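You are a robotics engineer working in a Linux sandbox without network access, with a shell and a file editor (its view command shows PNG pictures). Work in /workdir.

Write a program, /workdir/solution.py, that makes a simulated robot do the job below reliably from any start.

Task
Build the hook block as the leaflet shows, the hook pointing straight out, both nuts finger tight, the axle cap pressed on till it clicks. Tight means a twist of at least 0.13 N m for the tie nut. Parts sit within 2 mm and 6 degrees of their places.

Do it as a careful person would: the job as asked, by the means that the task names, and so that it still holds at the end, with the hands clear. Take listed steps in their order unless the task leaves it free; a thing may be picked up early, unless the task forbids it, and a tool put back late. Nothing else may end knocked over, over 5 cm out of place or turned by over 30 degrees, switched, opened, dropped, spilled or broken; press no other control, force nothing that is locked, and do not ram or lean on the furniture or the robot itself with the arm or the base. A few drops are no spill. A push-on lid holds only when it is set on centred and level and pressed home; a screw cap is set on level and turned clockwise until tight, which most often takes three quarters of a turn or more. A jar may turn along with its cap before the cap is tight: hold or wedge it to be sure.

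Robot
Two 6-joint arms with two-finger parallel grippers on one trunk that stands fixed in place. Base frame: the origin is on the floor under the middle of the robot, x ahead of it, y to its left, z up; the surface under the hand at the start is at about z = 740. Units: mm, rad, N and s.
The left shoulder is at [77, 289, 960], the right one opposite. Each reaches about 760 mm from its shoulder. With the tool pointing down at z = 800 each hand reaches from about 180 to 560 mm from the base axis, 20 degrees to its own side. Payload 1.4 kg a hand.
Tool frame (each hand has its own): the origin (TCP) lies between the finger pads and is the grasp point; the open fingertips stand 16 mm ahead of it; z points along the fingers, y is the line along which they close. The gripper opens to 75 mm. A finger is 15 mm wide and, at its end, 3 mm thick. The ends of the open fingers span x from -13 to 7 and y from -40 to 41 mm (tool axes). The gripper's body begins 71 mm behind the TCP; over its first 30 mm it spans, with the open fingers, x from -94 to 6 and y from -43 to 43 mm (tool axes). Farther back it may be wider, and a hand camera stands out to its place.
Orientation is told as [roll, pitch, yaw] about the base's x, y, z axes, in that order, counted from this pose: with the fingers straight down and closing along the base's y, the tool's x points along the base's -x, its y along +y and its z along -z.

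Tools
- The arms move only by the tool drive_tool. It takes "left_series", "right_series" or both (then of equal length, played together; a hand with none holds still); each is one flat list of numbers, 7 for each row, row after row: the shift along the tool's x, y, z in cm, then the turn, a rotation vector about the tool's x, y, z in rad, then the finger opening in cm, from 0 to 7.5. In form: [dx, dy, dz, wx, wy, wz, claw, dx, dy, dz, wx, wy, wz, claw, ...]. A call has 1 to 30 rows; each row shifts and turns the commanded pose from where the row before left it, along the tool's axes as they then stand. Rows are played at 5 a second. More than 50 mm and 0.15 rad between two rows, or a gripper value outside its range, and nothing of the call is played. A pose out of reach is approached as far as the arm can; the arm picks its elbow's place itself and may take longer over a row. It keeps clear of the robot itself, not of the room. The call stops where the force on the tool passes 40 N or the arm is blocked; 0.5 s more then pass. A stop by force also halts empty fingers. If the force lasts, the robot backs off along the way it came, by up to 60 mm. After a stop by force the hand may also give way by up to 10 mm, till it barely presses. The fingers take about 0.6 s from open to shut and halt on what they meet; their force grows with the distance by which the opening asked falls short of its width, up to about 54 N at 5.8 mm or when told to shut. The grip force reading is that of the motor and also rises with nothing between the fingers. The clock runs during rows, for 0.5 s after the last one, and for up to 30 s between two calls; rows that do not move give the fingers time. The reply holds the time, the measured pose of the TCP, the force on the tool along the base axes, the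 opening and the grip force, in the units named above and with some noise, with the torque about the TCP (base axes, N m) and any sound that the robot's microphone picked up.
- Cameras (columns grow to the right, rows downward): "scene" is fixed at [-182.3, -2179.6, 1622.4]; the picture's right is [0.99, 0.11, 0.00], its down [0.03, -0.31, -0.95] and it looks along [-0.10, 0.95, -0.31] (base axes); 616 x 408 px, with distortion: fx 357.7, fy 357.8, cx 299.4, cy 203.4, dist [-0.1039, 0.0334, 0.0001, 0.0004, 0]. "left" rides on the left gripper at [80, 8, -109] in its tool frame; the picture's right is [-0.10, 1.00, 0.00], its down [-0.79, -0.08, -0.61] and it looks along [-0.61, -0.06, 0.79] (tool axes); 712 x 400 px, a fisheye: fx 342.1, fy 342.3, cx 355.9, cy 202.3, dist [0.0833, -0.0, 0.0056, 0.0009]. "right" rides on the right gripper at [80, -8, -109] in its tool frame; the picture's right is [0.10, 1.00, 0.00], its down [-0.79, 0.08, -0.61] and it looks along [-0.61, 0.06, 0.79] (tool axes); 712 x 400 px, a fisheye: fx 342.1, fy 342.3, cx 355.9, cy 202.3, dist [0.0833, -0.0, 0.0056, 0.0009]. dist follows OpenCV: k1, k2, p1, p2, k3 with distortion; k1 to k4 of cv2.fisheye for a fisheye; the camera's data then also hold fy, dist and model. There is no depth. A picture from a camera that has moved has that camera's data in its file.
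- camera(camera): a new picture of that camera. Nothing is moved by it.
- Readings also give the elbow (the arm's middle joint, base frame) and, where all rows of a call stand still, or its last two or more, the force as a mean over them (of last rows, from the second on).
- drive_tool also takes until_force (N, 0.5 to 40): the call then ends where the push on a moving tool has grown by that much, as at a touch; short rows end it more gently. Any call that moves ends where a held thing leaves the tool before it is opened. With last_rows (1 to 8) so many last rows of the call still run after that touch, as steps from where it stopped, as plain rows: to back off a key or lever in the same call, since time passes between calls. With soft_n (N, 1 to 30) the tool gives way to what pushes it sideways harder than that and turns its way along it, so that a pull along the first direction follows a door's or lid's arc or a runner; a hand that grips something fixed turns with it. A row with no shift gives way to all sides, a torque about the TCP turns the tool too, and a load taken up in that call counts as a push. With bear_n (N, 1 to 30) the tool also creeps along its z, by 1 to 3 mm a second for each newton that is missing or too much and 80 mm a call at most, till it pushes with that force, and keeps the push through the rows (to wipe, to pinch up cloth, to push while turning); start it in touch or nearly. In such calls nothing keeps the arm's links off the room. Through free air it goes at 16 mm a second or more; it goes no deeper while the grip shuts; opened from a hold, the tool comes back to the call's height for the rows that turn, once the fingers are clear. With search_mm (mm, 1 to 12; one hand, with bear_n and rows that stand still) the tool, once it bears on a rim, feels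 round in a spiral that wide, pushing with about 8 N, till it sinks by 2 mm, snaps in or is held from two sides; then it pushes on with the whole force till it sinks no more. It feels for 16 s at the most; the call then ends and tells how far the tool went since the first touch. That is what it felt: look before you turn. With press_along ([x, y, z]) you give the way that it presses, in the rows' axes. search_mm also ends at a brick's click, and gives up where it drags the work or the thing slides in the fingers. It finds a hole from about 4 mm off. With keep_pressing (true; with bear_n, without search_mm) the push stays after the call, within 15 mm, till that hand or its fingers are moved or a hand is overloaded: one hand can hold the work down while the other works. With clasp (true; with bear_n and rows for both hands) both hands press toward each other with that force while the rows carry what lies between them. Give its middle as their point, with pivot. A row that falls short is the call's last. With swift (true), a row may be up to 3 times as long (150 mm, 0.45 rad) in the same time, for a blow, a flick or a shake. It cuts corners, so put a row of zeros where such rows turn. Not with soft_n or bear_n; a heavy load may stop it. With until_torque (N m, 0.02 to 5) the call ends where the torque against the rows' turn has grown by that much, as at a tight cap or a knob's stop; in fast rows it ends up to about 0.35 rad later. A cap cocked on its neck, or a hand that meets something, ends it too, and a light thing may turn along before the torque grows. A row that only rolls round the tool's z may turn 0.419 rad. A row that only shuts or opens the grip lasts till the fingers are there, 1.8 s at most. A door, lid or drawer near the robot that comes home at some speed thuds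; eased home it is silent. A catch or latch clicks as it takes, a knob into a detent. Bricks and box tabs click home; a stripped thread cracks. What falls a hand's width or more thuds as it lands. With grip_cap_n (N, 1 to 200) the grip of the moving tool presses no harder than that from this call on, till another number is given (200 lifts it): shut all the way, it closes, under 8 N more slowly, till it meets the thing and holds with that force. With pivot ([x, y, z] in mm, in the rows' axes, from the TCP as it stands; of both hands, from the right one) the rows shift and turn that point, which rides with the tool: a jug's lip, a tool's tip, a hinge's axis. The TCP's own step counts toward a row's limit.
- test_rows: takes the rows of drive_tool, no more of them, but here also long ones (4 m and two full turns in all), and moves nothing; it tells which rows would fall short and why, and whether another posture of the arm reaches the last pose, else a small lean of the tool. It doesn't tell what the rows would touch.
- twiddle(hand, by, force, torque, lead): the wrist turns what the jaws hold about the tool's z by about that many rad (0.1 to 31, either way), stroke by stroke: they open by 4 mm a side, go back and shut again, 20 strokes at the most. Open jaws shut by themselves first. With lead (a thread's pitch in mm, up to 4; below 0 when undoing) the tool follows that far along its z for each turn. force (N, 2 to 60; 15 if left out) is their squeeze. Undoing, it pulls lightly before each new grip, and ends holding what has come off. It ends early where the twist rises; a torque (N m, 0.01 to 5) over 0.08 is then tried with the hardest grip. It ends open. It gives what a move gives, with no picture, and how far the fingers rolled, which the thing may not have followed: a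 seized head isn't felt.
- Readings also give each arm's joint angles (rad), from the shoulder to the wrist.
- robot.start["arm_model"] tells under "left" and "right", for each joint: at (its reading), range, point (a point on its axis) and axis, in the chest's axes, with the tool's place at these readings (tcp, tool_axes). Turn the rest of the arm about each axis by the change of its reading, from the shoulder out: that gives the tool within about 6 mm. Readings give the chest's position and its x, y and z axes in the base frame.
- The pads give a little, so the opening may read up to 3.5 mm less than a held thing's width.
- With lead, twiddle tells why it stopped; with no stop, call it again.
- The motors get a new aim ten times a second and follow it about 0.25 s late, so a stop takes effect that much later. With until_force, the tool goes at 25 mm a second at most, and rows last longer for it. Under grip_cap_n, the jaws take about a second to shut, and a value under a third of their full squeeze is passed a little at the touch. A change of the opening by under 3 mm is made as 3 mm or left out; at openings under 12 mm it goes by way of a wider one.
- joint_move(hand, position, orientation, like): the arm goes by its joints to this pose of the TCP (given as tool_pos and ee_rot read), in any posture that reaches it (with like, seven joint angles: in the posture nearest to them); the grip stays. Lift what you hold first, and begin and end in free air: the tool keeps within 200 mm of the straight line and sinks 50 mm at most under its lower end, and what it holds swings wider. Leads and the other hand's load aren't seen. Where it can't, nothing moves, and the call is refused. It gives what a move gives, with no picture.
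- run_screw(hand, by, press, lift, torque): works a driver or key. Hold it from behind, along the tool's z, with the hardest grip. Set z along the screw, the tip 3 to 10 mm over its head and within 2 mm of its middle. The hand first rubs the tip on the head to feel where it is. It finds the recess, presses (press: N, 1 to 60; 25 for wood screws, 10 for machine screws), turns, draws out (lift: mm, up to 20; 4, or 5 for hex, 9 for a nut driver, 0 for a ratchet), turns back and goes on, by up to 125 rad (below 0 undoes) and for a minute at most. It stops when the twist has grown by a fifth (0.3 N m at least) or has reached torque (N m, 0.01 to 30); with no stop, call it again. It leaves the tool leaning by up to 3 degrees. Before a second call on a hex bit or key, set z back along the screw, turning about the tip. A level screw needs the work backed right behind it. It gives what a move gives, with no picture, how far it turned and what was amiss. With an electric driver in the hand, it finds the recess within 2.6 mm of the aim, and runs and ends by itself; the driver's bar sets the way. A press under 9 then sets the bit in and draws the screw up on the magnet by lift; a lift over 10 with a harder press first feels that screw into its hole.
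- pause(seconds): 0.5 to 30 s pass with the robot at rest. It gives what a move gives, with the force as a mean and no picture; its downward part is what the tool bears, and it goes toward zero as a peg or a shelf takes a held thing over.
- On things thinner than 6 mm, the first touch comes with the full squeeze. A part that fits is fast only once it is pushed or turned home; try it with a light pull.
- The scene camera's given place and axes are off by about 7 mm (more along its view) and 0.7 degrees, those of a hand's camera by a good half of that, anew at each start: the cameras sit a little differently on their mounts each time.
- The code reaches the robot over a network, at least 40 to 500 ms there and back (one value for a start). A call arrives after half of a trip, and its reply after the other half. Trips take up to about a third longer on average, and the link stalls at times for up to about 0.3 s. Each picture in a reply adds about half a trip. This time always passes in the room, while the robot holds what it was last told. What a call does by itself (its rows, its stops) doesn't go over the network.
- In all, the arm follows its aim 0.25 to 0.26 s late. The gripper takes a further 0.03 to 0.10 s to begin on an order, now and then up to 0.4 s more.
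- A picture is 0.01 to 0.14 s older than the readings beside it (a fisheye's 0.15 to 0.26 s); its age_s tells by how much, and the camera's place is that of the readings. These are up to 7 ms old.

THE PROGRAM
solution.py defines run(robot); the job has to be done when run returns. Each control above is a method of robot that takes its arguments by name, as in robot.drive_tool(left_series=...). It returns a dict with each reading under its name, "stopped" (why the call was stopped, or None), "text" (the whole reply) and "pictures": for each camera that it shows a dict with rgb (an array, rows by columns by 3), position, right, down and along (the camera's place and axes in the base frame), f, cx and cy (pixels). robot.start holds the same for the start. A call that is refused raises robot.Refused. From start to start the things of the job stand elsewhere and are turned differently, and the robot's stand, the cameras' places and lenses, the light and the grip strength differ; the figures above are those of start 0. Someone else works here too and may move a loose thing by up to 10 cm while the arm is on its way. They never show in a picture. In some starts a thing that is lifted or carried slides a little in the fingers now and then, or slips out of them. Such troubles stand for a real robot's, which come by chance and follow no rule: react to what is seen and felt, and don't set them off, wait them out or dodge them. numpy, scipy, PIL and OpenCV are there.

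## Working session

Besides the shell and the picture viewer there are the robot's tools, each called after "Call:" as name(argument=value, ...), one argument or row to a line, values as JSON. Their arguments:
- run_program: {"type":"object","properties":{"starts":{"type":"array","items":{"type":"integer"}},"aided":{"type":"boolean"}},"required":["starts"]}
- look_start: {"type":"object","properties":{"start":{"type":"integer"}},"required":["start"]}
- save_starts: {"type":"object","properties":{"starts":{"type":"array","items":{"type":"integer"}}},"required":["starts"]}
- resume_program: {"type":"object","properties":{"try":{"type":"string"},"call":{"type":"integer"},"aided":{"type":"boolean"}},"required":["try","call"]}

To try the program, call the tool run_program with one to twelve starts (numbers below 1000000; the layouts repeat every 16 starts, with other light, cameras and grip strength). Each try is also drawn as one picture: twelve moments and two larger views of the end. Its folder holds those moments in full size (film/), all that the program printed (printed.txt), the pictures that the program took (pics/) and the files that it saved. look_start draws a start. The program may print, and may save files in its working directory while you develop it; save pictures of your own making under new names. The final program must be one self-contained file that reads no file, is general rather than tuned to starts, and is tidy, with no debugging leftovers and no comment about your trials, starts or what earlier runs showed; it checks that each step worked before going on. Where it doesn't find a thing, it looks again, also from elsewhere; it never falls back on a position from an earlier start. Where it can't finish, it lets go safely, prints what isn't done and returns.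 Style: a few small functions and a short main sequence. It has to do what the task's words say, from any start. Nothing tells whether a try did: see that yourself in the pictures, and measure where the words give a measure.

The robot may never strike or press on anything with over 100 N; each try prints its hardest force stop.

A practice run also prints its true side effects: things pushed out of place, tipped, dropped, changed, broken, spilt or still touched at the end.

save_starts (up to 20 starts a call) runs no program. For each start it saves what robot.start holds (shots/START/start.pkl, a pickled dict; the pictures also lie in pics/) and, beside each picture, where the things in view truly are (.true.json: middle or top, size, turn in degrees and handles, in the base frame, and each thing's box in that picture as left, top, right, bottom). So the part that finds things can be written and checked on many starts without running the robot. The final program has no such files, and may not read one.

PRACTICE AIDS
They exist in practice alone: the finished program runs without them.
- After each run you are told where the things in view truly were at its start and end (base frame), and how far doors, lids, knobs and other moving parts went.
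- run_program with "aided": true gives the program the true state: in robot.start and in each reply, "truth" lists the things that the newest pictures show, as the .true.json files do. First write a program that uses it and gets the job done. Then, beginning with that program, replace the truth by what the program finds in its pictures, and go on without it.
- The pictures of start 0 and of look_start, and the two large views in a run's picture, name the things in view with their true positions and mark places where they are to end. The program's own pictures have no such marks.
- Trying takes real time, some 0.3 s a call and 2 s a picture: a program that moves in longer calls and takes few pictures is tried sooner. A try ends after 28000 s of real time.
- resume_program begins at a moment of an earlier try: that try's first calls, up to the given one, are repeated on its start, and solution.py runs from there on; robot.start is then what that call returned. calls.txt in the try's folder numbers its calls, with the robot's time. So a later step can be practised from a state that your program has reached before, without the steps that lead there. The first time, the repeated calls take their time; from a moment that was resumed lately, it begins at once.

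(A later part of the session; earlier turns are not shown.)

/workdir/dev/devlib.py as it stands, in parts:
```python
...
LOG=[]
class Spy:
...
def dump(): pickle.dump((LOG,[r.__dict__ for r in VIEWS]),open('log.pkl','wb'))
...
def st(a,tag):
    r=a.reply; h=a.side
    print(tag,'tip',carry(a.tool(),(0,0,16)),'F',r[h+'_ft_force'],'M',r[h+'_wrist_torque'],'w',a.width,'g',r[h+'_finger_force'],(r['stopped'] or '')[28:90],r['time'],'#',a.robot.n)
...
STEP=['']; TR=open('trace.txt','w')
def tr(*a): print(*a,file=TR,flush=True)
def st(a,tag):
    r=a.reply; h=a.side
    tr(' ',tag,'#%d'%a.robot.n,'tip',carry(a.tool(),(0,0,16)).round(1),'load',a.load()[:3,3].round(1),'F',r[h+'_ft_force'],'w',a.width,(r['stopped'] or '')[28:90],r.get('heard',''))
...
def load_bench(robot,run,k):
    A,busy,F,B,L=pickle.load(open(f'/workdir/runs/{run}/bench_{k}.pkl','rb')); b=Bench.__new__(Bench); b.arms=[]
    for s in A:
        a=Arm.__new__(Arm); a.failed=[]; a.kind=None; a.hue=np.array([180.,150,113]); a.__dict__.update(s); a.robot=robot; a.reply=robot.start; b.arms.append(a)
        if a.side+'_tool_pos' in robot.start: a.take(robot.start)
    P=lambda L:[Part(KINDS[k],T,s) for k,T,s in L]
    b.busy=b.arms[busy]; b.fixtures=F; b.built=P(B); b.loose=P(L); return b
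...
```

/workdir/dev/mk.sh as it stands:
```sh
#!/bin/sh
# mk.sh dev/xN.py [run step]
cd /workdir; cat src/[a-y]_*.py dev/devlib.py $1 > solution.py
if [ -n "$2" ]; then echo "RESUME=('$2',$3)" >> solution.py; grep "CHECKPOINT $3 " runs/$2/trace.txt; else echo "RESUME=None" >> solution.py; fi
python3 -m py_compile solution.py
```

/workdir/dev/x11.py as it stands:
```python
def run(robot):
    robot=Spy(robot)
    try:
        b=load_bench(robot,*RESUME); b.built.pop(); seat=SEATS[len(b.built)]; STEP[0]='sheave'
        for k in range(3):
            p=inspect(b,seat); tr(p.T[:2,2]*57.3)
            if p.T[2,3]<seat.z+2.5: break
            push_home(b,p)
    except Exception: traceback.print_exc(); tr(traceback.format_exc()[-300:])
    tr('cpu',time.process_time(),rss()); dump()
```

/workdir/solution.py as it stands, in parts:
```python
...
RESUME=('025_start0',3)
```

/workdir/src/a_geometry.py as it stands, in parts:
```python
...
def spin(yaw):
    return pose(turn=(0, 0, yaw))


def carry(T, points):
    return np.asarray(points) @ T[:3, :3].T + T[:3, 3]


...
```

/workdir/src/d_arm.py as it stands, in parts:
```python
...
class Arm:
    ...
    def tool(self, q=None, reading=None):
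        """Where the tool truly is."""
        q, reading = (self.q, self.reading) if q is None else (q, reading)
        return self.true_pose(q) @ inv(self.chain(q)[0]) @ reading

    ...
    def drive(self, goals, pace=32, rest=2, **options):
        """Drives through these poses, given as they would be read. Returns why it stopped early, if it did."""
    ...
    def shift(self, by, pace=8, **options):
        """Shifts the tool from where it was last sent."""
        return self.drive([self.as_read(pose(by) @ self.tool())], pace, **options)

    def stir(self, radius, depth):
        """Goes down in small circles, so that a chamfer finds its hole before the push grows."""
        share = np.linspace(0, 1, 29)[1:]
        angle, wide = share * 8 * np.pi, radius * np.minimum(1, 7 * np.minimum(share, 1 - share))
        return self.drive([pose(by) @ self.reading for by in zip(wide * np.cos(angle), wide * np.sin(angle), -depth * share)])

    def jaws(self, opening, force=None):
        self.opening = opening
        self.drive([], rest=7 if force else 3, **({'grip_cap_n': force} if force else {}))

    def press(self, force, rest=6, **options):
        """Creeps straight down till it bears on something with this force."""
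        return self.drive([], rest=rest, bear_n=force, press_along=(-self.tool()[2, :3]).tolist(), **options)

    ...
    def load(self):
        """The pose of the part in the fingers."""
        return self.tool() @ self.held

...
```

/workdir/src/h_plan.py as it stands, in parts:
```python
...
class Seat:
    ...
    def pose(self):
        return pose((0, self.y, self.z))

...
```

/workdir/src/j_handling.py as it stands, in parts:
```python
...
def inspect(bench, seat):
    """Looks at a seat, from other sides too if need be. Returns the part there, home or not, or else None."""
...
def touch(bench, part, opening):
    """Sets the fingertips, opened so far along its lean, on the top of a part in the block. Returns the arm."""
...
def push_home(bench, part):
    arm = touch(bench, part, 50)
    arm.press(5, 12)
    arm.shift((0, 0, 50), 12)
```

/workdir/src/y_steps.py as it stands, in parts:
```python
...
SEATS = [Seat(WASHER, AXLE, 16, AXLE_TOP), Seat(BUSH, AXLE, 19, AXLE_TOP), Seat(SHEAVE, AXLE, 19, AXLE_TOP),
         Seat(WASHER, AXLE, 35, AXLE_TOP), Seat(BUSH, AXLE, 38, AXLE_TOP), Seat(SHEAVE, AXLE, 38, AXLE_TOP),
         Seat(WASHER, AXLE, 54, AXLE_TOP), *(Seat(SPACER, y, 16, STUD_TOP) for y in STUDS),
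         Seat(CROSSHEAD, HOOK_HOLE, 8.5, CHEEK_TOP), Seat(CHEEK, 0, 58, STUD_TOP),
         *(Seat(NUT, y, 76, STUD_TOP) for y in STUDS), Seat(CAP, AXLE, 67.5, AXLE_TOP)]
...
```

```bash
cd /workdir; cat $(ls -d runs/* | tail -1)/trace.txt | cut -c1-200
```

```text
  inspect #2 0.62 [-0.3  0.5 10.9] true-est [ 0. -2. 11.] tilt 16/0
[ -0.69 -15.73]
  press3 #7 tip [ 1.4 24.3 52.5] load [ 3.6 49.6 42.3] F [-0.1, 0.3, 2.5] w 50.0  
  press5 #8 tip [ 2.5 27.6 43.8] load [ 4.7 53.1 33.9] F [-2.0, -0.4, 4.5] w 50.0  
  shift[ 0  0 50] #9 tip [ 1.9 25.  89.3] load [ 4.1 50.3 79. ] F [0.7, 0.1, -0.5] w 50.0  
  inspect #11 0.65 [-0.8  0.   9.1] true-est [0. 0. 9.] tilt 3/0
[ 2.47 -1.71]
  press3 #18 tip [-0.2 25.3 43.6] load [-21.1  40.   33.4] F [3.6, 1.9, 3.2] w 50.0  
  press5 #19 tip [-0.6 25.2 42.2] load [-21.4  39.8  32. ] F [1.6, 1.2, 8.1] w 50.0  
  shift[ 0  0 50] #20 tip [ 0.1 25.2 87.5] load [-20.7  39.9  77.3] F [0.2, 0.0, -1.4] w 50.0  
  inspect #22 0.64 [-0.6  0.   8.6] true-est [0. 0. 8.] tilt 2/0
[-1.04 -1.77]
  press3 #29 tip [ 1.2 22.8 43.1] load [24.2 33.6 33. ] F [-1.6, -1.3, 3.1] w 50.0  
  press5 #30 tip [ 1.1 22.8 42. ] load [24.1 33.7 31.9] F [2.4, 1.1, 7.4] w 50.0  
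  shift[ 0  0 50] #31 tip [-0.2 22.4 88.1] load [22.9 33.1 77.8] F [-0.4, 0.5, -0.9] w 50.0  
cpu 3.686535344 ['124192', '118036']
```

```bash
cd /workdir && python3 - <<'E'
s=open('src/d_arm.py').read()
s=s.replace('''    def stir(self, radius, depth):''','''    def stir(self, radius, depth, **options):''')
s=s.replace('''        return self.drive([pose(by) @ self.reading for by in zip(wide * np.cos(angle), wide * np.sin(angle), -depth * share)])''','''        shifts = np.c_[wide * np.cos(angle), wide * np.sin(angle), -depth * share]
        return self.drive([pose(by) @ self.reading for by in shifts], **options)''')
s=s.replace('''    def press(self, force, rest=6, **options):
        """Creeps straight down till it bears on something with this force."""
        return self.drive([], rest=rest, bear_n=force, press_along=(-self.tool()[2, :3]).tolist(), **options)''','''    def bearing(self, force):
        """The options with which the tool creeps straight down till it bears on something with this force."""
        return dict(bear_n=force, press_along=(-self.tool()[2, :3]).tolist())

    def press(self, force, rest=6):
        return self.drive([], rest=rest, **self.bearing(force))''')
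open('src/d_arm.py','w').write(s)
s=open('src/j_handling.py').read()
s=s.replace("    arm.press(5, 12)\n","    for radius in 1.5, 2.5:\n        arm.stir(radius, 0, **arm.bearing(3))\n")
open('src/j_handling.py','w').write(s)
E
sh dev/mk.sh dev/x11.py 025_start0 3
```

```text
CHECKPOINT 3 call 145
```

Call:
resume_program(
  try="025_start0",
  call=145,
  aided=true,
)

```text
start 0: the program ran to its end; ended at 412 s after 34 calls; force stops 0; side effects: none; picture: runs/027_start0/film.png
truly, at the start (base frame, mm): sheave washer middle [367.0, 284.0, 741.0], turned -46.0 degrees; sheave bush middle [322.0, 18.0, 748.0], turned -3.0 degrees; rope sheave middle [382.0, 99.0, 748.0], turned -84.0 degrees; sheave washer middle [284.0, 250.0, 757.0], turned -105.0 degrees; sheave bush middle [534.0, 301.0, 748.0], turned 163.0 degrees; rope sheave middle [266.0, 238.0, 748.0], turned 80.0 degrees; sheave washer middle [428.0, 65.0, 750.0], turned -133.0 degrees; spacer tube middle [233.0, 24.0, 761.0], turned -116.0 degrees; spacer tube middle [325.0, -241.0, 761.0], turned -165.0 degrees; crosshead with hook middle [547.0, -262.0, 759.0], turned -85.0 degrees; drilled cheek middle [531.0, -440.0, 760.0], turned -64.0 degrees; tie nut middle [289.0, -305.0, 746.0], turned 132.0 degrees; tie nut middle [356.0, -558.0, 746.0], turned -174.0 degrees; axle cap middle [319.0, -137.0, 746.0], turned -132.0 degrees; studded cheek middle [415.0, -129.0, 786.0], turned -90.0 degrees; long washer rest middle [500.0, 140.0, 748.0], turned -90.0 degrees
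truly, at the end (base frame, mm): sheave washer middle [367.0, 284.0, 741.0], turned -46.0 degrees; sheave bush middle [415.0, -105.0, 767.0], turned 24.0 degrees; rope sheave middle [415.0, -105.0, 775.0], turned -95.0 degrees; sheave washer middle [415.0, -105.0, 757.0], turned -59.0 degrees; rope sheave middle [266.0, 238.0, 748.0], turned 80.0 degrees; sheave washer middle [432.0, 35.0, 741.0], turned -111.0 degrees; spacer tube middle [233.0, 24.0, 761.0], turned -116.0 degrees; spacer tube middle [325.0, -241.0, 761.0], turned -165.0 degrees; crosshead with hook middle [547.0, -262.0, 759.0], turned -85.0 degrees; drilled cheek middle [531.0, -440.0, 760.0], turned -64.0 degrees; tie nut middle [289.0, -305.0, 746.0], turned 132.0 degrees; axle cap middle [319.0, -137.0, 746.0], turned -132.0 degrees; studded cheek middle [415.0, -129.0, 786.0], turned -90.0 degrees; long washer rest middle [500.0, 140.0, 748.0], turned -90.0 degrees; hook rest middle [400.0, -390.0, 748.0], turned -90.0 degrees; leaflet middle [749.0, -199.0, 873.0], turned -81.0 degrees
```

```bash
cd /workdir; cat $(ls -d runs/* | tail -1)/trace.txt | cut -c1-200
```

```text
  inspect #2 0.62 [-0.7  0.6 11.6] true-est [ 0. -2. 11.] tilt 16/0
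[ -0.51 -16.02]
  press3 #9 tip [ 1.5 25.5 53.2] load [ 3.7 50.9 43. ] F [-5.0, -1.9, 3.2] w 50.0  
  stir1.5 #10 tip [ 2.6 28.1 43.5] load [ 4.8 53.6 33.6] F [-3.2, -2.6, 4.4] w 50.0  
  stir2.5 #11 tip [ 2.9 27.6 43.2] load [ 5.2 53.1 33.3] F [-2.2, -1.8, 5.6] w 50.0  
  shift[ 0  0 50] #12 tip [ 1.8 25.5 87.2] load [ 4.1 50.8 77. ] F [0.2, 0.3, -2.0] w 50.0  
  inspect #14 0.64 [-0.9 -0.   8.7] true-est [0. 0. 8.] tilt 3/0
[ 2.68 -0.76]
  press3 #21 tip [ 0.3 26.6 44.4] load [-23.6  35.4  34.1] F [-2.7, -0.1, 4.0] w 50.0  
  stir1.5 #22 tip [-0.1 26.4 42.5] load [-23.9  35.3  32.2] F [-3.3, -1.7, 5.8] w 50.0  
  stir2.5 #23 tip [-0.1 26.4 42.4] load [-23.9  35.2  32. ] F [-3.9, -2.1, 5.9] w 50.0  
  shift[ 0  0 50] #24 tip [ 0.9 26.4 89.4] load [-22.9  35.1  79.1] F [-0.3, -0.4, -2.4] w 50.0  
  inspect #26 0.64 [-0.3 -0.1  8.5] true-est [0. 0. 8.] tilt 1/0
[-0.46 -0.26]
  press3 #31 tip [ 0.  22.4 41.8] load [-25.4  22.5  31.3] F [-0.6, -0.8, 2.1] w 50.0  
  stir1.5 #32 tip [-0.1 22.  41. ] load [-25.5  22.1  30.5] F [-2.8, -1.1, 4.8] w 50.0  
  stir2.5 #33 tip [-0.1 21.6 41. ] load [-25.5  21.6  30.5] F [0.7, -0.3, 5.6] w 50.0  
  shift[ 0  0 50] #34 tip [-0.8 21.8 85.5] load [-26.2  21.9  75.1] F [0.1, -0.3, -1.0] w 50.0  
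cpu 3.555923432 ['124936', '118728']
```

```bash
cd /workdir && cat > dev/x11.py <<'E'
def run(robot):
    robot=Spy(robot)
    try:
        b=load_bench(robot,*RESUME); b.built.pop(); seat=SEATS[len(b.built)]; STEP[0]='sheave'
        p=inspect(b,seat); tr(p.T[:2,2]*57.3)
        a=touch(b,p,50); a.press(4,12)
        for ang in (.3,-.6,.3):
            a.drive([a.reading@spin(ang)],16,**a.bearing(4)); st(a,'twist')
        for f in (8,12,16,20,25):
            a.press(f,8)
            if carry(a.tool(),(0,0,16))[2]<37: break
        a.shift((0,0,50),12)
        p=inspect(b,seat); tr(p.T[:2,2]*57.3)
    except Exception: traceback.print_exc(); tr(traceback.format_exc()[-300:])
    tr('cpu',time.process_time(),rss()); dump()
E
sh dev/mk.sh dev/x11.py 025_start0 3
```

```text
CHECKPOINT 3 call 145
```

Call:
resume_program(
  try="025_start0",
  call=145,
  aided=true,
)

```text
start 0: the program ran to its end; ended at 359 s after 21 calls; force stops 0; side effects: none; picture: runs/028_start0/film.png
truly, at the start (base frame, mm): sheave washer middle [367.0, 284.0, 741.0], turned -46.0 degrees; sheave bush middle [322.0, 18.0, 748.0], turned -3.0 degrees; rope sheave middle [382.0, 99.0, 748.0], turned -84.0 degrees; sheave washer middle [284.0, 250.0, 757.0], turned -105.0 degrees; sheave bush middle [534.0, 301.0, 748.0], turned 163.0 degrees; rope sheave middle [266.0, 238.0, 748.0], turned 80.0 degrees; sheave washer middle [428.0, 65.0, 750.0], turned -133.0 degrees; spacer tube middle [233.0, 24.0, 761.0], turned -116.0 degrees; spacer tube middle [325.0, -241.0, 761.0], turned -165.0 degrees; crosshead with hook middle [547.0, -262.0, 759.0], turned -85.0 degrees; drilled cheek middle [531.0, -440.0, 760.0], turned -64.0 degrees; tie nut middle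 [289.0, -305.0, 746.0], turned 132.0 degrees; tie nut middle [356.0, -558.0, 746.0], turned -174.0 degrees; axle cap middle [319.0, -137.0, 746.0], turned -132.0 degrees; studded cheek middle [415.0, -129.0, 786.0], turned -90.0 degrees; long washer rest middle [500.0, 140.0, 748.0], turned -90.0 degrees
truly, at the end (base frame, mm): sheave washer middle [367.0, 284.0, 741.0], turned -46.0 degrees; sheave bush middle [415.0, -105.0, 767.0], turned 14.0 degrees; rope sheave middle [416.0, -105.0, 774.0], turned -105.0 degrees; sheave washer middle [415.0, -105.0, 757.0], turned -60.0 degrees; sheave bush middle [534.0, 301.0, 748.0], turned 163.0 degrees; rope sheave middle [266.0, 238.0, 748.0], turned 80.0 degrees; sheave washer middle [432.0, 35.0, 741.0], turned -111.0 degrees; spacer tube middle [233.0, 24.0, 761.0], turned -116.0 degrees; spacer tube middle [325.0, -241.0, 761.0], turned -165.0 degrees; crosshead with hook middle [547.0, -262.0, 759.0], turned -85.0 degrees; drilled cheek middle [531.0, -440.0, 760.0], turned -64.0 degrees; tie nut middle [289.0, -305.0, 746.0], turned 132.0 degrees; axle cap middle [319.0, -137.0, 746.0], turned -132.0 degrees; studded cheek middle [415.0, -129.0, 786.0], turned -90.0 degrees; long washer rest middle [500.0, 140.0, 748.0], turned -90.0 degrees; hook rest middle [400.0, -390.0, 748.0], turned -90.0 degrees
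```

```bash
cd /workdir; cat $(ls -d runs/* | tail -1)/trace.txt | cut -c1-200
```

```text
  inspect #2 0.63 [-0.7  0.6 11.7] true-est [ 0. -2. 11.] tilt 16/0
[ -0.35 -16.23]
  press3 #9 tip [ 2.8 25.2 52.8] load [ 5.1 50.6 42.7] F [-1.4, -0.5, 2.1] w 50.0  
  press4 #10 tip [ 3.3 27.8 45.8] load [ 5.5 53.3 36. ] F [0.5, 0.4, 3.7] w 50.0  
  twist #11 tip [ 4.6 26.  43.5] load [14.1 50.3 34.8] F [2.9, 0.7, 6.1] w 50.0  
  twist #12 tip [10.  31.2 41.9] load [ 5.6 56.  30.9] F [-1.4, -0.3, 6.8] w 50.0  
  twist #13 tip [11.5 27.8 41.1] load [13.9 53.3 31.2] F [3.9, 1.5, 7.2] w 50.0  
  press8 #14 tip [11.8 28.3 40.4] load [14.2 53.7 30.5] F [-0.8, -0.6, 8.7] w 50.0  
  press12 #15 tip [12.2 27.7 39.4] load [14.7 53.2 29.5] F [0.5, -0.3, 14.7] w 50.0  
  press16 #16 tip [11.9 28.  39. ] load [14.4 53.5 29.1] F [-1.4, -1.2, 15.8] w 50.0  
  press20 #17 tip [11.8 27.7 38.3] load [14.3 53.2 28.4] F [0.7, 0.8, 20.2] w 50.0  
  press25 #18 tip [10.9 27.7 37.4] load [13.4 53.1 27.5] F [-0.5, -0.7, 24.5] w 50.0  
  shift[ 0  0 50] #19 tip [ 4.  23.6 71.9] load [ 6.3 48.9 61.4] F [0.0, 0.7, -2.3] w 50.0  
  inspect #21 0.64 [-0.7  0.1  7. ] true-est [1. 0. 7.] tilt 7/0
[ 7.19 -0.34]
cpu 1.581233887 ['119000', '115956']
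```

```bash
cd /workdir && for r in runs/01[4-9]* runs/02[0-5]*; do [ -f $r/trace.txt ] && grep -q "STEP . sheave" $r/trace.txt && { echo "== $r"; awk '/^STEP/{on=($3=="sheave")} on' $r/trace.txt | grep -B3 -A3 -E "jaws(4|5)[0-9]" | cut -c1-190; }; done | head -120
```

```text
== runs/016_start0
  watch #131 jig 0.73 [ 0.1  0.3 -0.4] at [-0.  24.4 78.5] lean [0.  0.1] held [ -0.5 -25.7  26.4] true-est [ 0.   0.6 -0.5] tilt 0/0
  shift[  0.    0.  -11.6] #132 tip [-21.9  10.9  77.9] load [-0.  24.8 68. ] F [-0.1, -1.0, -2.9] w 30.4  
  shift[ 0.  0. -1.] #133 tip [-22.8  10.4  76.1] load [-0.9 24.2 66.2] F [0.4, 0.9, -2.2] w 30.4  
  jaws41.5 #134 tip [-20.7  11.8  77.2] load [ 1.3 25.6 67.5] F [1.9, 1.4, -1.4] w 41.3  
  shift[ 0  0 50] #135 tip [-20.5  11.8 125.4] load [  1.5  25.6 115.8] F [1.0, 0.0, -1.1] w 41.3  
  perch 0.61 [ 0.5 -0.2  0.2] true-est [0. 0. 0.] tilt 0/0
CHECKPOINT 3 call 136
--
  locate True [-150.5  366.6    0.9] true-est [ 1.5  0.4 -0.9] tilt 0/0
  locate True [-150.2  366.     0.7] true-est [ 1.2  1.  -0.7] tilt 0/0
  jaws0 #298 tip [-171.8  352.7   37.7] load [-171.2  351.4   32. ] F [0.3, 0.1, 0.5] w 0.0  
  jaws41.5 #299 tip [-171.8  352.7   37.6] load [-151.1  366.7   27.2] F [0.8, -0.9, 0.1] w 41.6  
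  shift[ 0.  0. 55.] #300 tip [-172.2  353.9   91.4] load [-151.5  367.9   80.9] F [-0.1, 0.9, -1.9] w 41.6  
 plan left 26.9 at [-150.  366.    1.] tilts 0.40 0.40 goal [ 0. 24. 67.] seats
  locate True [-150.4  365.7    1. ] true-est [ 1.4  1.3 -1. ] tilt 0/0
  locate True [-150.2  365.5    1.1] true-est [ 1.3  1.5 -1.1] tilt 0/0
  jaws0 #315 tip [-171.4  352.    37.5] load [-150.7  366.1   27.1] F [1.2, -0.4, -1.5] w 0.0  
  jaws41.5 #316 tip [-171.4  352.    37.4] load [-150.7  366.1   27. ] F [0.5, 0.2, -1.0] w 41.6  
  shift[ 0.  0. 55.] #317 tip [-172.7  352.2   92.5] load [-152.1  366.4   82.2] F [-0.3, -0.4, -1.1] w 41.6  
 plan left 29.8 at [-150.  366.    1.] tilts 0.40 0.40 goal [ 0. 24. 67.] seats
  locate True [-150.3  365.6    0.8] true-est [ 1.3  1.4 -0.8] tilt 0/0
  locate True [-149.9  366.6    0.6] true-est [ 0.9  0.4 -0.6] tilt 0/0
  jaws0 #331 tip [-171.3  351.5   37.8] load [-150.7  365.6   27.4] F [-0.7, -0.5, -0.3] w 0.0  
  jaws41.5 #332 tip [-171.3  351.7   37.8] load [-150.7  365.8   27.5] F [1.1, -0.1, 0.3] w 41.3  
  shift[ 0.  0. 55.] #333 tip [-170.5  350.7   92.6] load [-149.8  364.8   82.3] F [0.0, -0.5, -1.6] w 41.3  
 plan left 32.9 at [-150.  367.    1.] tilts 0.40 0.40 goal [ 0. 24. 67.] seats
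  locate True [-150.4  365.6    0.6] true-est [ 1.4  1.4 -0.6] tilt 0/0
  locate True [-150.1  366.     0.7] true-est [ 1.1  0.9 -0.7] tilt 0/0
  jaws0 #347 tip [-170.2  351.1   37.9] load [-149.5  365.2   27.5] F [1.1, -1.1, 0.8] w 0.0  
  jaws41.5 #348 tip [-170.   351.5   37.9] load [-149.2  365.5   27.6] F [-1.9, -1.2, 0.1] w 40.9  
  shift[ 0.  0. 55.] #349 tip [-169.5  350.4   92. ] load [-148.6  364.3   81.6] F [0.6, 0.3, -2.1] w 40.9  
 plan left 35.9 at [-150.  366.    1.] tilts 0.40 0.40 goal [ 0. 24. 67.] seats
  locate True [-150.4  365.9    0.6] true-est [ 1.4  1.1 -0.6] tilt 0/0
  locate True [-150.2  366.1    0.9] true-est [ 1.2  0.9 -0.9] tilt 0/0
  jaws0 #361 tip [-170.8  351.7   36.8] load [-150.1  365.8   26.3] F [0.0, 0.1, 0.3] w 0.0  
  jaws41.5 #362 tip [-170.7  351.9   36.8] load [-150.1  366.    26.4] F [-0.6, -0.5, 1.2] w 40.9  
  shift[ 0.  0. 55.] #363 tip [-171.1  351.9   91.6] load [-150.4  366.    81.2] F [-0.7, -0.7, -2.0] w 40.9  
cpu 69.706107167
== runs/018_start0
  watch #131 jig 0.80 [ 0.3 -0.4 -0. ] at [ 0.  23.4 78. ] lean [-0.1 -0. ] held [-0.5 25.4 26.3] true-est [-0.  -0.4  0. ] tilt 0/0
  shift[  0.   0. -11.] #132 tip [-22.3  11.5  75.7] load [ 0.3 23.6 65.8] F [-0.2, -0.1, -2.7] w 30.4  
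  shift[0 0 0] #133 tip [-22.4  11.5  75.7] load [ 0.2 23.6 65.8] F [-0.9, 0.0, -3.1] w 30.1  
  jaws41.5 #134 tip [-21.  13.  76.] load [ 1.7 25.2 66.3] F [0.2, -0.4, -1.0] w 41.3  
  shift[ 0  0 50] #135 tip [-20.2  12.2 126.7] load [  2.5  24.3 117.1] F [-1.3, -0.1, -0.8] w 41.3  
  perch 0.59 [ 0.1 -0.2  0. ] true-est [0. 0. 0.] tilt 0/0
CHECKPOINT 3 call 136
== runs/018_start12
  watch #142 jig 0.72 [-0.2  0.3 -0.1] at [-0.2 24.4 77.8] lean [0.1 0. ] held [-2.1 25.2 28.6] true-est [ 0.2 -0.4  0.2] tilt 0/0
  shift[  0.    0.  -10.8] #143 tip [-23.4  12.2  77.1] load [-0.7 24.9 65.9] F [1.6, 1.2, -2.6] w 31.2  
  shift[0 0 0] #144 tip [-23.4  12.2  77.1] load [-0.7 24.9 65.9] F [1.3, 0.6, -3.9] w 31.2  
  jaws41.5 #145 tip [-21.4  15.2  79.1] load [ 1.4 28.  68.3] F [2.3, 1.0, -0.7] w 41.2  
  shift[ 0  0 50] #146 tip [-21.2  14.5 127.9] load [  1.6  27.3 117.1] F [-0.7, -0.3, -1.4] w 41.2  
  perch 0.62 [0.5 0.4 0. ] true-est [1. 0. 0.] tilt 0/0
CHECKPOINT 3 call 147
== runs/018_start6
  watch #124 jig 0.76 [-0.3 -0.1  0. ] at [-0.2 23.7 78.1] lean [ 0.1 -0.1] held [  0.1 -25.5  27.4] true-est [ 0.2  0.3 -0.1] tilt 0/0
  shift[  0.    0.  -11.1] #125 tip [-19.3  41.9  76.6] load [-0.2 24.5 66.1] F [-1.4, 1.5, -3.2] w 31.0  
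  shift[0 0 0] #126 tip [-19.3  41.8  76.6] load [-0.2 24.4 66.1] F [-0.6, 1.5, -3.7] w 31.0  
  jaws41.5 #127 tip [-17.   38.2  78.8] load [ 2.2 20.6 68.6] F [0.9, -2.0, 0.6] w 42.0  
  shift[ 0  0 50] #128 tip [-15.6  38.4 127.1] load [  3.6  20.8 117. ] F [0.3, -1.0, -1.5] w 42.0  
  perch 0.55 [-0.4 -0.2  0.1] true-est [0. 0. 0.] tilt 0/0
CHECKPOINT 3 call 129
--
  watch #242 jig 0.80 [0.5 0.3 0. ] at [ 0.4 24.1 78.1] lean [ 0.1 -0.3] held [ -1.6 -25.1  29. ] true-est [ 0.6 -0.  -0.1] tilt 0/0
  shift[  0.    0.  -11.1] #243 tip [-22.   36.6  78.3] load [ 0.5 23.9 66.8] F [-2.2, 2.7, -3.5] w 31.0  
  shift[0 0 0] #244 tip [-22.   36.5  78.3] load [ 0.5 23.8 66.8] F [-2.7, 3.0, -3.9] w 31.0  
  jaws41.5 #245 tip [-19.9  33.3  79.5] load [ 2.7 20.3 68.4] F [2.1, -1.8, -1.0] w 40.9  
  shift[ 0  0 50] #246 tip [-18.7  33.  129.8] load [  4.   20.  118.9] F [-0.4, 0.1, -0.8] w 40.9  
  perch 0.52 [-1.2 -0.3  1. ] true-est [-1.  0.  0.] tilt 0/0
CHECKPOINT 6 call 247
== runs/025_start0
  shift[ 0  0 -4] #139 tip [-23.3  11.   76.1] load [-1.  23.4 66.2] F [0.3, 0.3, -2.9] w 30.4  
  watch #140  at [-0.9 23.3 66.2] lean [0.1 0. ] held [-0.2 25.3 26.5] [2.3 0.3 0.8] true-est [ 0.9 -1.3 -0.2] tilt 0/0
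  shift[0 0 0] #141 tip [-23.4  10.9  76. ] load [-1.  23.3 66.1] F [0.0, 0.5, -2.8] w 30.4  
  jaws41.5 #142 tip [-20.6  12.6  77.3] load [ 1.8 25.  67.6] F [0.3, -0.3, -0.2] w 41.6  
  shift[ 0  0 50] #143 tip [-20.2  13.2 127.1] load [  2.3  25.7 117.5] F [-1.7, -0.4, -0.4] w 41.6  
  inspect #145 0.22 [ 0.3 -0.7  6.3] true-est [ 0. -2. 11.] tilt 16/0
CHECKPOINT 3 call 145
--
  shift[ 0  0 -4] #240 tip [-22.7  36.7  78.1] load [ 0.3 24.6 66.8] F [3.5, -1.5, -3.4] w 31.1  
  watch #241  at [ 0.3 24.6 66.7] lean [-0.1 -0. ] held [ -2.2 -25.5  28.3] [ 0.2 -0.1  0.1] true-est [-0.3  0.4 -0.7] tilt 0/0
  shift[0 0 0] #242 tip [-22.7  36.7  77.9] load [ 0.3 24.7 66.5] F [0.6, -0.3, -2.7] w 31.1  
  jaws41.5 #243 tip [-20.9  31.5  79.5] load [ 2.2 19.  68.6] F [3.5, -2.9, 0.8] w 40.9  
  shift[ 0  0 50] #244 tip [-19.9  31.9 129.9] load [  3.2  19.4 119.1] F [0.5, 0.7, -1.5] w 40.9  
  inspect #246 0.48 [-1.  -0.1 22.3] true-est [ 0. -1. -9.] tilt 11/0
CHECKPOINT 6 call 246
== runs/025_start9
  shift[ 0  0 -4] #127 tip [-24.   12.2  78.1] load [-1.3 24.1 66.6] F [-0.6, 0.1, -3.4] w 30.2  
  watch #128  at [-1.2 24.1 66.6] lean [0.  0.4] held [-3.  25.2 28.1] [1.2 0.2 0.8] true-est [ 0.2 -0.1 -0.6] tilt 0/0
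  shift[0 0 0] #129 tip [-24.   12.2  78.1] load [-1.2 24.1 66.6] F [0.7, 0.4, -3.2] w 30.2  
  jaws41.5 #130 tip [-22.7  15.2  80.3] load [ 0.  27.4 69. ] F [1.3, 0.6, -0.4] w 41.4  
  shift[ 0  0 50] #131 tip [-23.5  15.7 128.2] load [ -0.8  27.9 116.9] F [0.1, -0.3, -1.3] w 41.4  
  inspect #133 0.42 [ 0.3  0.1 10.4] true-est [0. 0. 9.] tilt 10/0
CHECKPOINT 3 call 133
--
  shift[ 0  0 -4] #245 tip [-24.7  16.6  77.8] load [ 0.  24.1 66.9] F [-0.2, -0.4, -2.9] w 31.1  
  watch #246  at [-0.  24.2 67. ] lean [0.1 0. ] held [ 5.  25.8 25.4] [ 1.1  0.8 -0.3] true-est [ 1.  -0.2 -0. ] tilt 0/0
  shift[ 0.  0. -0.] #247 tip [-24.8  16.7  77.7] load [-0.2 24.3 66.9] F [0.3, -0.3, -2.3] w 31.1  
  jaws41.5 #248 tip [-22.   12.9  78.5] load [ 2.8 20.4 68. ] F [2.5, -4.7, 0.0] w 40.9  
  shift[ 0  0 50] #249 tip [-20.1  12.2 128.5] load [  4.7  19.6 118. ] F [2.6, -3.7, 0.3] w 40.9  
  inspect #251 0.48 [-0.2 -0.4 20.6] true-est [  0.   0. -10.] tilt 8/0
CHECKPOINT 6 call 251
```

```bash
cd /workdir && python3 - <<'E'
import pickle,glob,numpy as np
for r in sorted(glob.glob('runs/01[4-9]*')+glob.glob('runs/02*')):
    try: LOG,V=pickle.load(open(r+'/log.pkl','rb'))
    except Exception: continue
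    last=None
    for _,n,name,kw,rep in LOG:
        T=rep.get('truth') or []
        J=[t for t in T if t['name']=='studded cheek']
        if not J: continue
        ax=np.array(J[0]['centre'][:2])+(0,24)
        S=[(t['name'].split()[-1][:2],round(t['centre'][2]-740),t['yaw'],t['tilt']) for t in T if np.linalg.norm(np.array(t['centre'][:2])-ax)<6 and t['name'] in('rope sheave','sheave bush') and t['centre'][2]<805]
        if any(s[0]=='sh' for s in S) and S!=last: print(r[5:],n,S)
        last=S
E
```

```text
016_start0 134 [('bu', 27, -142.0, 0), ('sh', 27, -115.0, 0)]
016_start0 279 [('bu', 27, -142.0, 0), ('sh', 27, -115.0, 0), ('bu', 54, 103.0, 1)]
016_start0 280 [('bu', 27, -142.0, 0), ('sh', 27, -115.0, 0), ('bu', 46, 103.0, 0)]
018_start0 134 [('bu', 27, 21.0, 0), ('sh', 27, -94.0, 0)]
018_start0 184 [('bu', 27, 21.0, 1), ('sh', 27, -94.0, 0)]
018_start0 185 [('bu', 27, 21.0, 0), ('sh', 27, -94.0, 0)]
018_start12 145 [('bu', 27, -92.0, 0), ('sh', 27, -149.0, 0)]
018_start12 173 [('sh', 27, -149.0, 0)]
018_start12 207 [('sh', 27, -149.0, 0), ('bu', 46, 165.0, 0)]
018_start6 127 [('bu', 27, 147.0, 0), ('sh', 27, -28.0, 0)]
018_start6 204 [('bu', 27, 147.0, 0), ('bu', 55, 51.0, 1), ('sh', 27, -28.0, 0)]
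018_start6 205 [('bu', 27, 147.0, 0), ('bu', 46, 51.0, 0), ('sh', 27, -28.0, 0)]
018_start6 245 [('bu', 27, 147.0, 0), ('sh', 46, 164.0, 0), ('bu', 46, 49.0, 0), ('sh', 27, -28.0, 0)]
018_start6 290 [('sh', 46, 164.0, 0), ('sh', 27, -28.0, 0)]
019_start6 311 [('sh', 46, 164.0, 0), ('bu', 46, 49.0, 0), ('sh', 27, -28.0, 0)]
019_start6 312 [('sh', 46, 164.0, 0), ('sh', 27, -28.0, 0)]
020_start6 344 [('sh', 46, 164.0, 0), ('sh', 27, -28.0, 0)]
021_start6 407 [('sh', 46, 164.0, 0), ('sh', 27, -28.0, 0)]
022_start6 427 [('sh', 47, 164.0, 3), ('sh', 28, -28.0, 3)]
022_start6 430 [('sh', 46, 164.0, 0), ('sh', 27, -28.0, 0)]
022_start6 434 [('sh', 48, 164.0, 6), ('sh', 30, -28.0, 6)]
022_start6 435 [('sh', 48, 164.0, 7), ('sh', 30, -28.0, 7)]
022_start6 437 [('sh', 47, 164.0, 4), ('sh', 28, -28.0, 4)]
022_start6 438 [('sh', 46, 164.0, 0), ('sh', 27, -28.0, 0)]
022_start6 440 [('sh', 52, 163.0, 18)]
022_start6 441 [('sh', 52, 163.0, 19)]
022_start6 443 [('sh', 51, 164.0, 16), ('sh', 33, -29.0, 16)]
022_start6 444 [('sh', 46, 164.0, 0), ('sh', 27, -28.0, 0)]
022_start6 446 [('sh', 50, 164.0, 11), ('sh', 31, -28.0, 11)]
023_start6 427 [('sh', 46, 164.0, 0), ('sh', 27, -28.0, 0)]
024_start6 578 [('sh', 46, 164.0, 0), ('sh', 27, -28.0, 0)]
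025_start0 142 [('bu', 27, 24.0, 0), ('sh', 38, -95.0, 16)]
025_start0 179 [('bu', 27, 24.0, 0), ('sh', 37, -95.0, 15)]
025_start0 180 [('bu', 27, 24.0, 0), ('sh', 38, -95.0, 15)]
025_start0 185 [('sh', 38, -95.0, 15)]
025_start0 211 [('sh', 37, -95.0, 15), ('bu', 60, 104.0, 0)]
025_start0 212 [('sh', 37, -95.0, 13), ('bu', 59, 103.0, 2)]
025_start0 213 [('sh', 37, -95.0, 13), ('bu', 59, 104.0, 3)]
025_start0 227 [('bu', 27, 24.0, 0), ('sh', 37, -95.0, 13), ('bu', 59, 104.0, 3)]
025_start0 228 [('sh', 37, -95.0, 13), ('bu', 59, 104.0, 3)]
025_start0 243 [('sh', 37, -95.0, 11), ('bu', 57, 103.0, 3)]
025_start0 264 [('sh', 37, -95.0, 10), ('bu', 57, 103.0, 3)]
025_start0 280 [('sh', 37, -95.0, 10), ('bu', 57, 102.0, 3)]
025_start0 281 [('sh', 37, -95.0, 10), ('bu', 57, 103.0, 3)]
025_start0 282 [('sh', 37, -95.0, 10), ('bu', 57, 102.0, 3)]
025_start0 287 [('sh', 37, -95.0, 9), ('bu', 57, 102.0, 3)]
025_start0 288 [('sh', 36, -95.0, 8), ('bu', 57, 102.0, 3)]
025_start0 289 [('sh', 36, -95.0, 8), ('bu', 56, 102.0, 3)]
025_start0 298 [('sh', 36, -95.0, 8), ('bu', 56, 101.0, 3)]
025_start0 316 [('sh', 36, -95.0, 7), ('bu', 56, 101.0, 3)]
025_start0 349 [('sh', 36, -95.0, 7)]
025_start0 370 [('sh', 36, -96.0, 6)]
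025_start0 375 [('sh', 36, -96.0, 6), ('bu', 55, 101.0, 3)]
025_start0 380 [('sh', 36, -96.0, 6)]
025_start0 396 [('sh', 36, -96.0, 6), ('bu', 55, 100.0, 3)]
025_start0 401 [('sh', 36, -96.0, 6)]
025_start0 410 [('sh', 36, -96.0, 5)]
025_start0 419 [('sh', 36, -96.0, 6)]
025_start0 436 [('sh', 36, -96.0, 6), ('bu', 55, 96.0, 3)]
025_start0 441 [('sh', 36, -96.0, 6)]
025_start0 447 [('sh', 36, -97.0, 6)]
025_start0 452 [('sh', 36, -97.0, 6), ('bu', 55, 96.0, 3)]
025_start0 457 [('sh', 36, -97.0, 6)]
025_start0 458 [('sh', 36, -97.0, 5)]
025_start0 463 [('sh', 36, -97.0, 5), ('bu', 55, 95.0, 3)]
025_start0 468 [('sh', 36, -97.0, 5)]
025_start0 481 [('sh', 36, -97.0, 5), ('bu', 55, 95.0, 3)]
025_start0 485 [('sh', 36, -97.0, 5)]
025_start0 502 [('sh', 36, -97.0, 5), ('bu', 55, 95.0, 3)]
025_start0 507 [('sh', 36, -97.0, 5)]
025_start0 518 [('sh', 36, -97.0, 5), ('bu', 55, 94.0, 3)]
025_start0 522 [('sh', 36, -97.0, 5)]
025_start0 534 [('sh', 36, -98.0, 5)]
025_start0 538 [('sh', 36, -98.0, 5), ('bu', 55, 93.0, 3)]
025_start0 543 [('sh', 36, -98.0, 5)]
025_start0 551 [('sh', 36, -98.0, 5), ('sh', 64, 144.0, 1)]
025_start0 552 [('sh', 36, -98.0, 5)]
025_start0 604 [('sh', 36, -98.0, 5), ('sh', 64, 143.0, 1)]
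025_start0 606 [('sh', 36, -98.0, 5), ('sh', 64, 142.0, 1)]
025_start0 621 [('bu', 27, 20.0, 1), ('sh', 36, -98.0, 5), ('bu', 55, 91.0, 3), ('sh', 64, 142.0, 1)]
025_start0 650 [('bu', 27, 20.0, 1), ('sh', 36, -98.0, 4), ('bu', 55, 91.0, 3), ('sh', 64, 142.0, 1)]
025_start0 667 [('bu', 27, 20.0, 0), ('sh', 36, -98.0, 4), ('bu', 55, 91.0, 3), ('sh', 64, 142.0, 1)]
025_start0 668 [('bu', 27, 20.0, 1), ('sh', 36, -98.0, 4), ('bu', 55, 91.0, 3), ('sh', 64, 142.0, 1)]
025_start0 718 [('bu', 27, 20.0, 0), ('sh', 36, -98.0, 4), ('bu', 55, 91.0, 3), ('sh', 64, 142.0, 1)]
025_start0 719 [('bu', 27, 20.0, 0), ('sh', 36, -98.0, 4), ('bu', 55, 90.0, 3), ('sh', 64, 142.0, 1)]
025_start0 729 [('bu', 27, 20.0, 0), ('sh', 36, -99.0, 4), ('bu', 55, 90.0, 3), ('sh', 64, 141.0, 1)]
025_start0 730 [('bu', 27, 20.0, 0), ('sh', 36, -98.0, 4), ('bu', 55, 90.0, 3), ('sh', 64, 142.0, 1)]
025_start0 731 [('bu', 27, 20.0, 1), ('sh', 36, -98.0, 4), ('bu', 55, 90.0, 3), ('sh', 64, 142.0, 1)]
025_start0 740 [('bu', 27, 20.0, 0), ('sh', 36, -98.0, 4), ('bu', 55, 90.0, 3), ('sh', 64, 141.0, 1)]
025_start0 742 [('bu', 27, 20.0, 0), ('sh', 36, -98.0, 4), ('bu', 55, 90.0, 3), ('sh', 64, 142.0, 1)]
025_start0 743 [('bu', 27, 20.0, 0), ('sh', 36, -98.0, 4), ('bu', 55, 90.0, 3), ('sh', 64, 141.0, 1)]
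025_start0 783 [('bu', 27, 20.0, 0), ('sh', 36, -99.0, 4), ('bu', 55, 90.0, 3), ('sh', 64, 141.0, 1)]
025_start0 803 [('bu', 27, 20.0, 0), ('sh', 35, -99.0, 2), ('bu', 54, 90.0, 2), ('sh', 63, 141.0, 6)]
025_start0 806 [('bu', 27, 20.0, 0), ('sh', 35, -99.0, 2), ('bu', 54, 89.0, 2), ('sh', 63, 141.0, 5)]
025_start0 808 [('bu', 27, 20.0, 0), ('sh', 35, -99.0, 3), ('bu', 54, 89.0, 2), ('sh', 63, 141.0, 5)]
026_start0 1 [('bu', 27, 24.0, 0), ('sh', 38, -95.0, 16)]
026_start0 7 [('bu', 27, 24.0, 0), ('sh', 37, -95.0, 14)]
026_start0 8 [('bu', 27, 24.0, 1), ('sh', 36, -95.0, 3)]
026_start0 9 [('bu', 27, 24.0, 0), ('sh', 36, -95.0, 3)]
026_start0 18 [('bu', 27, 24.0, 0), ('sh', 35, -95.0, 1)]
026_start0 19 [('bu', 27, 24.0, 0), ('sh', 35, -95.0, 2)]
026_start0 29 [('bu', 27, 24.0, 1), ('sh', 35, -95.0, 1)]
026_start0 30 [('bu', 27, 24.0, 0), ('sh', 35, -95.0, 0)]
026_start0 31 [('bu', 27, 24.0, 0), ('sh', 35, -95.0, 1)]
027_start0 1 [('bu', 27, 24.0, 0), ('sh', 38, -95.0, 16)]
027_start0 9 [('bu', 27, 24.0, 0), ('sh', 37, -95.0, 14)]
027_start0 10 [('bu', 27, 24.0, 0), ('sh', 36, -95.0, 3)]
027_start0 11 [('bu', 27, 24.0, 0), ('sh', 35, -95.0, 3)]
027_start0 21 [('bu', 27, 24.0, 0), ('sh', 35, -95.0, 2)]
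027_start0 22 [('bu', 27, 24.0, 0), ('sh', 35, -95.0, 0)]
027_start0 23 [('bu', 27, 24.0, 0), ('sh', 35, -95.0, 1)]
027_start0 31 [('bu', 27, 24.0, 0), ('sh', 35, -95.0, 0)]
028_start0 1 [('bu', 27, 24.0, 0), ('sh', 38, -95.0, 16)]
028_start0 9 [('bu', 27, 24.0, 0), ('sh', 37, -95.0, 14)]
028_start0 10 [('bu', 27, 24.0, 0), ('sh', 36, -95.0, 4)]
028_start0 11 [('bu', 27, 13.0, 0), ('sh', 35, -106.0, 4)]
028_start0 12 [('bu', 27, 28.0, 1), ('sh', 35, -90.0, 4)]
028_start0 13 [('bu', 27, 14.0, 0), ('sh', 34, -105.0, 4)]
028_start0 14 [('bu', 27, 13.0, 0), ('sh', 34, -105.0, 6)]
028_start0 15 [('bu', 27, 13.0, 0), ('sh', 33, -105.0, 7)]
028_start0 19 [('bu', 27, 14.0, 0), ('sh', 34, -105.0, 7)]
```

```bash
cd /workdir && cat > dev/x11.py <<'E'
def sh(robot):
    S=[(t['name'].split()[-1][:2],(np.array(t['centre'])-JIG[0]).tolist(),t['yaw'],t['tilt']) for t in robot.truth if t['name'] in('rope sheave','sheave bush') and norm((np.array(t['centre'])-JIG[0])[:2]-(0,24))<8]
    tr('   TRUTH',S); return any(s[0]=='sh' and s[1][2]<29 for s in S)
def run(robot):
    robot=Spy(robot)
    try:
        b=load_bench(robot,*RESUME); b.built.pop(); seat=SEATS[len(b.built)]; STEP[0]='sheave'
        p=inspect(b,seat); tr(p.T[:2,2]*57.3)
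        a=touch(b,p,50); a.press(4,12); sh(robot)
        a.shift((0,0,30),12)
        p=inspect(b,seat); tr(p.T[:2,2]*57.3)
        a=touch(b,p,40); sh(robot)
        for f in (10,20,30):
            a.press(f,10)
            if sh(robot): break
        else:
            a.shift((0,0,12),12); sh(robot)
            a.jaws(60); a.press(3)
            for r in (3,5):
                a.stir(r,2); sh(robot)
        a.shift((0,0,50),12)
        p=inspect(b,seat); tr(p.T[:2,2]*57.3)
    except Exception: traceback.print_exc(); tr(traceback.format_exc()[-300:])
    tr('cpu',time.process_time(),rss()); dump()
E
sh dev/mk.sh dev/x11.py 025_start0 3
```

```text
CHECKPOINT 3 call 145
```

Call:
resume_program(
  try="025_start0",
  call=145,
  aided=true,
)

```text
start 0: the program ran to its end; ended at 359 s after 23 calls; force stops 0; side effects: none; picture: runs/029_start0/film.png
truly, at the start (base frame, mm): sheave washer middle [367.0, 284.0, 741.0], turned -46.0 degrees; sheave bush middle [322.0, 18.0, 748.0], turned -3.0 degrees; rope sheave middle [382.0, 99.0, 748.0], turned -84.0 degrees; sheave washer middle [284.0, 250.0, 757.0], turned -105.0 degrees; sheave bush middle [534.0, 301.0, 748.0], turned 163.0 degrees; rope sheave middle [266.0, 238.0, 748.0], turned 80.0 degrees; sheave washer middle [428.0, 65.0, 750.0], turned -133.0 degrees; spacer tube middle [233.0, 24.0, 761.0], turned -116.0 degrees; spacer tube middle [325.0, -241.0, 761.0], turned -165.0 degrees; crosshead with hook middle [547.0, -262.0, 759.0], turned -85.0 degrees; drilled cheek middle [531.0, -440.0, 760.0], turned -64.0 degrees; tie nut middle [289.0, -305.0, 746.0], turned 132.0 degrees; tie nut middle [356.0, -558.0, 746.0], turned -174.0 degrees; axle cap middle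 [319.0, -137.0, 746.0], turned -132.0 degrees; studded cheek middle [415.0, -129.0, 786.0], turned -90.0 degrees; long washer rest middle [500.0, 140.0, 748.0], turned -90.0 degrees
truly, at the end (base frame, mm): sheave washer middle [367.0, 284.0, 741.0], turned -46.0 degrees; sheave bush middle [415.0, -105.0, 767.0], turned 24.0 degrees; rope sheave middle [414.0, -105.0, 767.0], turned -94.0 degrees; sheave washer middle [415.0, -105.0, 757.0], turned -59.0 degrees; sheave bush middle [534.0, 301.0, 748.0], turned 163.0 degrees; rope sheave middle [266.0, 238.0, 748.0], turned 80.0 degrees; sheave washer middle [432.0, 35.0, 741.0], turned -111.0 degrees; spacer tube middle [233.0, 24.0, 761.0], turned -116.0 degrees; spacer tube middle [325.0, -241.0, 761.0], turned -165.0 degrees; crosshead with hook middle [547.0, -262.0, 759.0], turned -85.0 degrees; drilled cheek middle [531.0, -440.0, 760.0], turned -64.0 degrees; tie nut middle [289.0, -305.0, 746.0], turned 132.0 degrees; axle cap middle [319.0, -137.0, 746.0], turned -132.0 degrees; studded cheek middle [415.0, -129.0, 786.0], turned -90.0 degrees; long washer rest middle [500.0, 140.0, 748.0], turned -90.0 degrees; hook rest middle [400.0, -390.0, 748.0], turned -90.0 degrees
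```

```bash
cd /workdir; cat $(ls -d runs/* | tail -1)/trace.txt | cut -c1-200
```

```text
  inspect #2 0.62 [-0.7  0.6 11.6] true-est [ 0. -2. 11.] tilt 16/0
[ -0.47 -16.11]
  press3 #7 tip [ 2.  25.2 52.9] load [ 4.2 50.5 42.6] F [-1.0, -1.4, 3.5] w 50.0  
  press4 #8 tip [ 2.4 27.2 46.3] load [ 4.6 52.7 36.3] F [-0.9, -0.4, 5.5] w 50.0  
   TRUTH [('bu', [0.0, 25.0, 27.0], 24.0, 0), ('sh', [0.0, 24.0, 36.0], -95.0, 5)]
  shift[ 0  0 30] #9 tip [ 0.9 25.9 72. ] load [ 3.  51.3 61.8] F [1.3, 0.5, -1.9] w 50.0  
  inspect #11 0.67 [-0.7  0.2  9.4] true-est [0. 0. 9.] tilt 5/0
[ 1.66 -4.28]
  press3 #18 tip [-2.1 23.3 44.5] load [-8.5 47.8 34. ] F [-0.6, 0.5, 3.6] w 39.9  
   TRUTH [('bu', [0.0, 25.0, 27.0], 24.0, 0), ('sh', [0.0, 24.0, 36.0], -95.0, 5)]
  press10 #19 tip [-2.9 24.3 40.4] load [-9.4 48.8 30. ] F [-1.8, -0.2, 12.7] w 39.9  
   TRUTH [('bu', [0.0, 24.0, 27.0], 24.0, 0), ('sh', [0.0, 24.0, 35.0], -94.0, 0)]
  press20 #20 tip [-3.6 24.3 31. ] load [-10.1  48.8  20.6] F [0.2, 0.6, 20.4] w 39.9  
   TRUTH [('bu', [0.0, 24.0, 27.0], 24.0, 0), ('sh', [-1.0, 24.0, 27.0], -94.0, 0)]
  shift[ 0  0 50] #21 tip [-2.7 25.1 68.1] load [-9.2 49.7 57.8] F [1.2, 1.1, -0.7] w 39.9  
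  inspect #23 0.53 [-0.6  0.1 -0.1] true-est [-1.  0.  0.] tilt 0/0
[-0.28  0.03]
cpu 3.677851936 ['124120', '124120']
```

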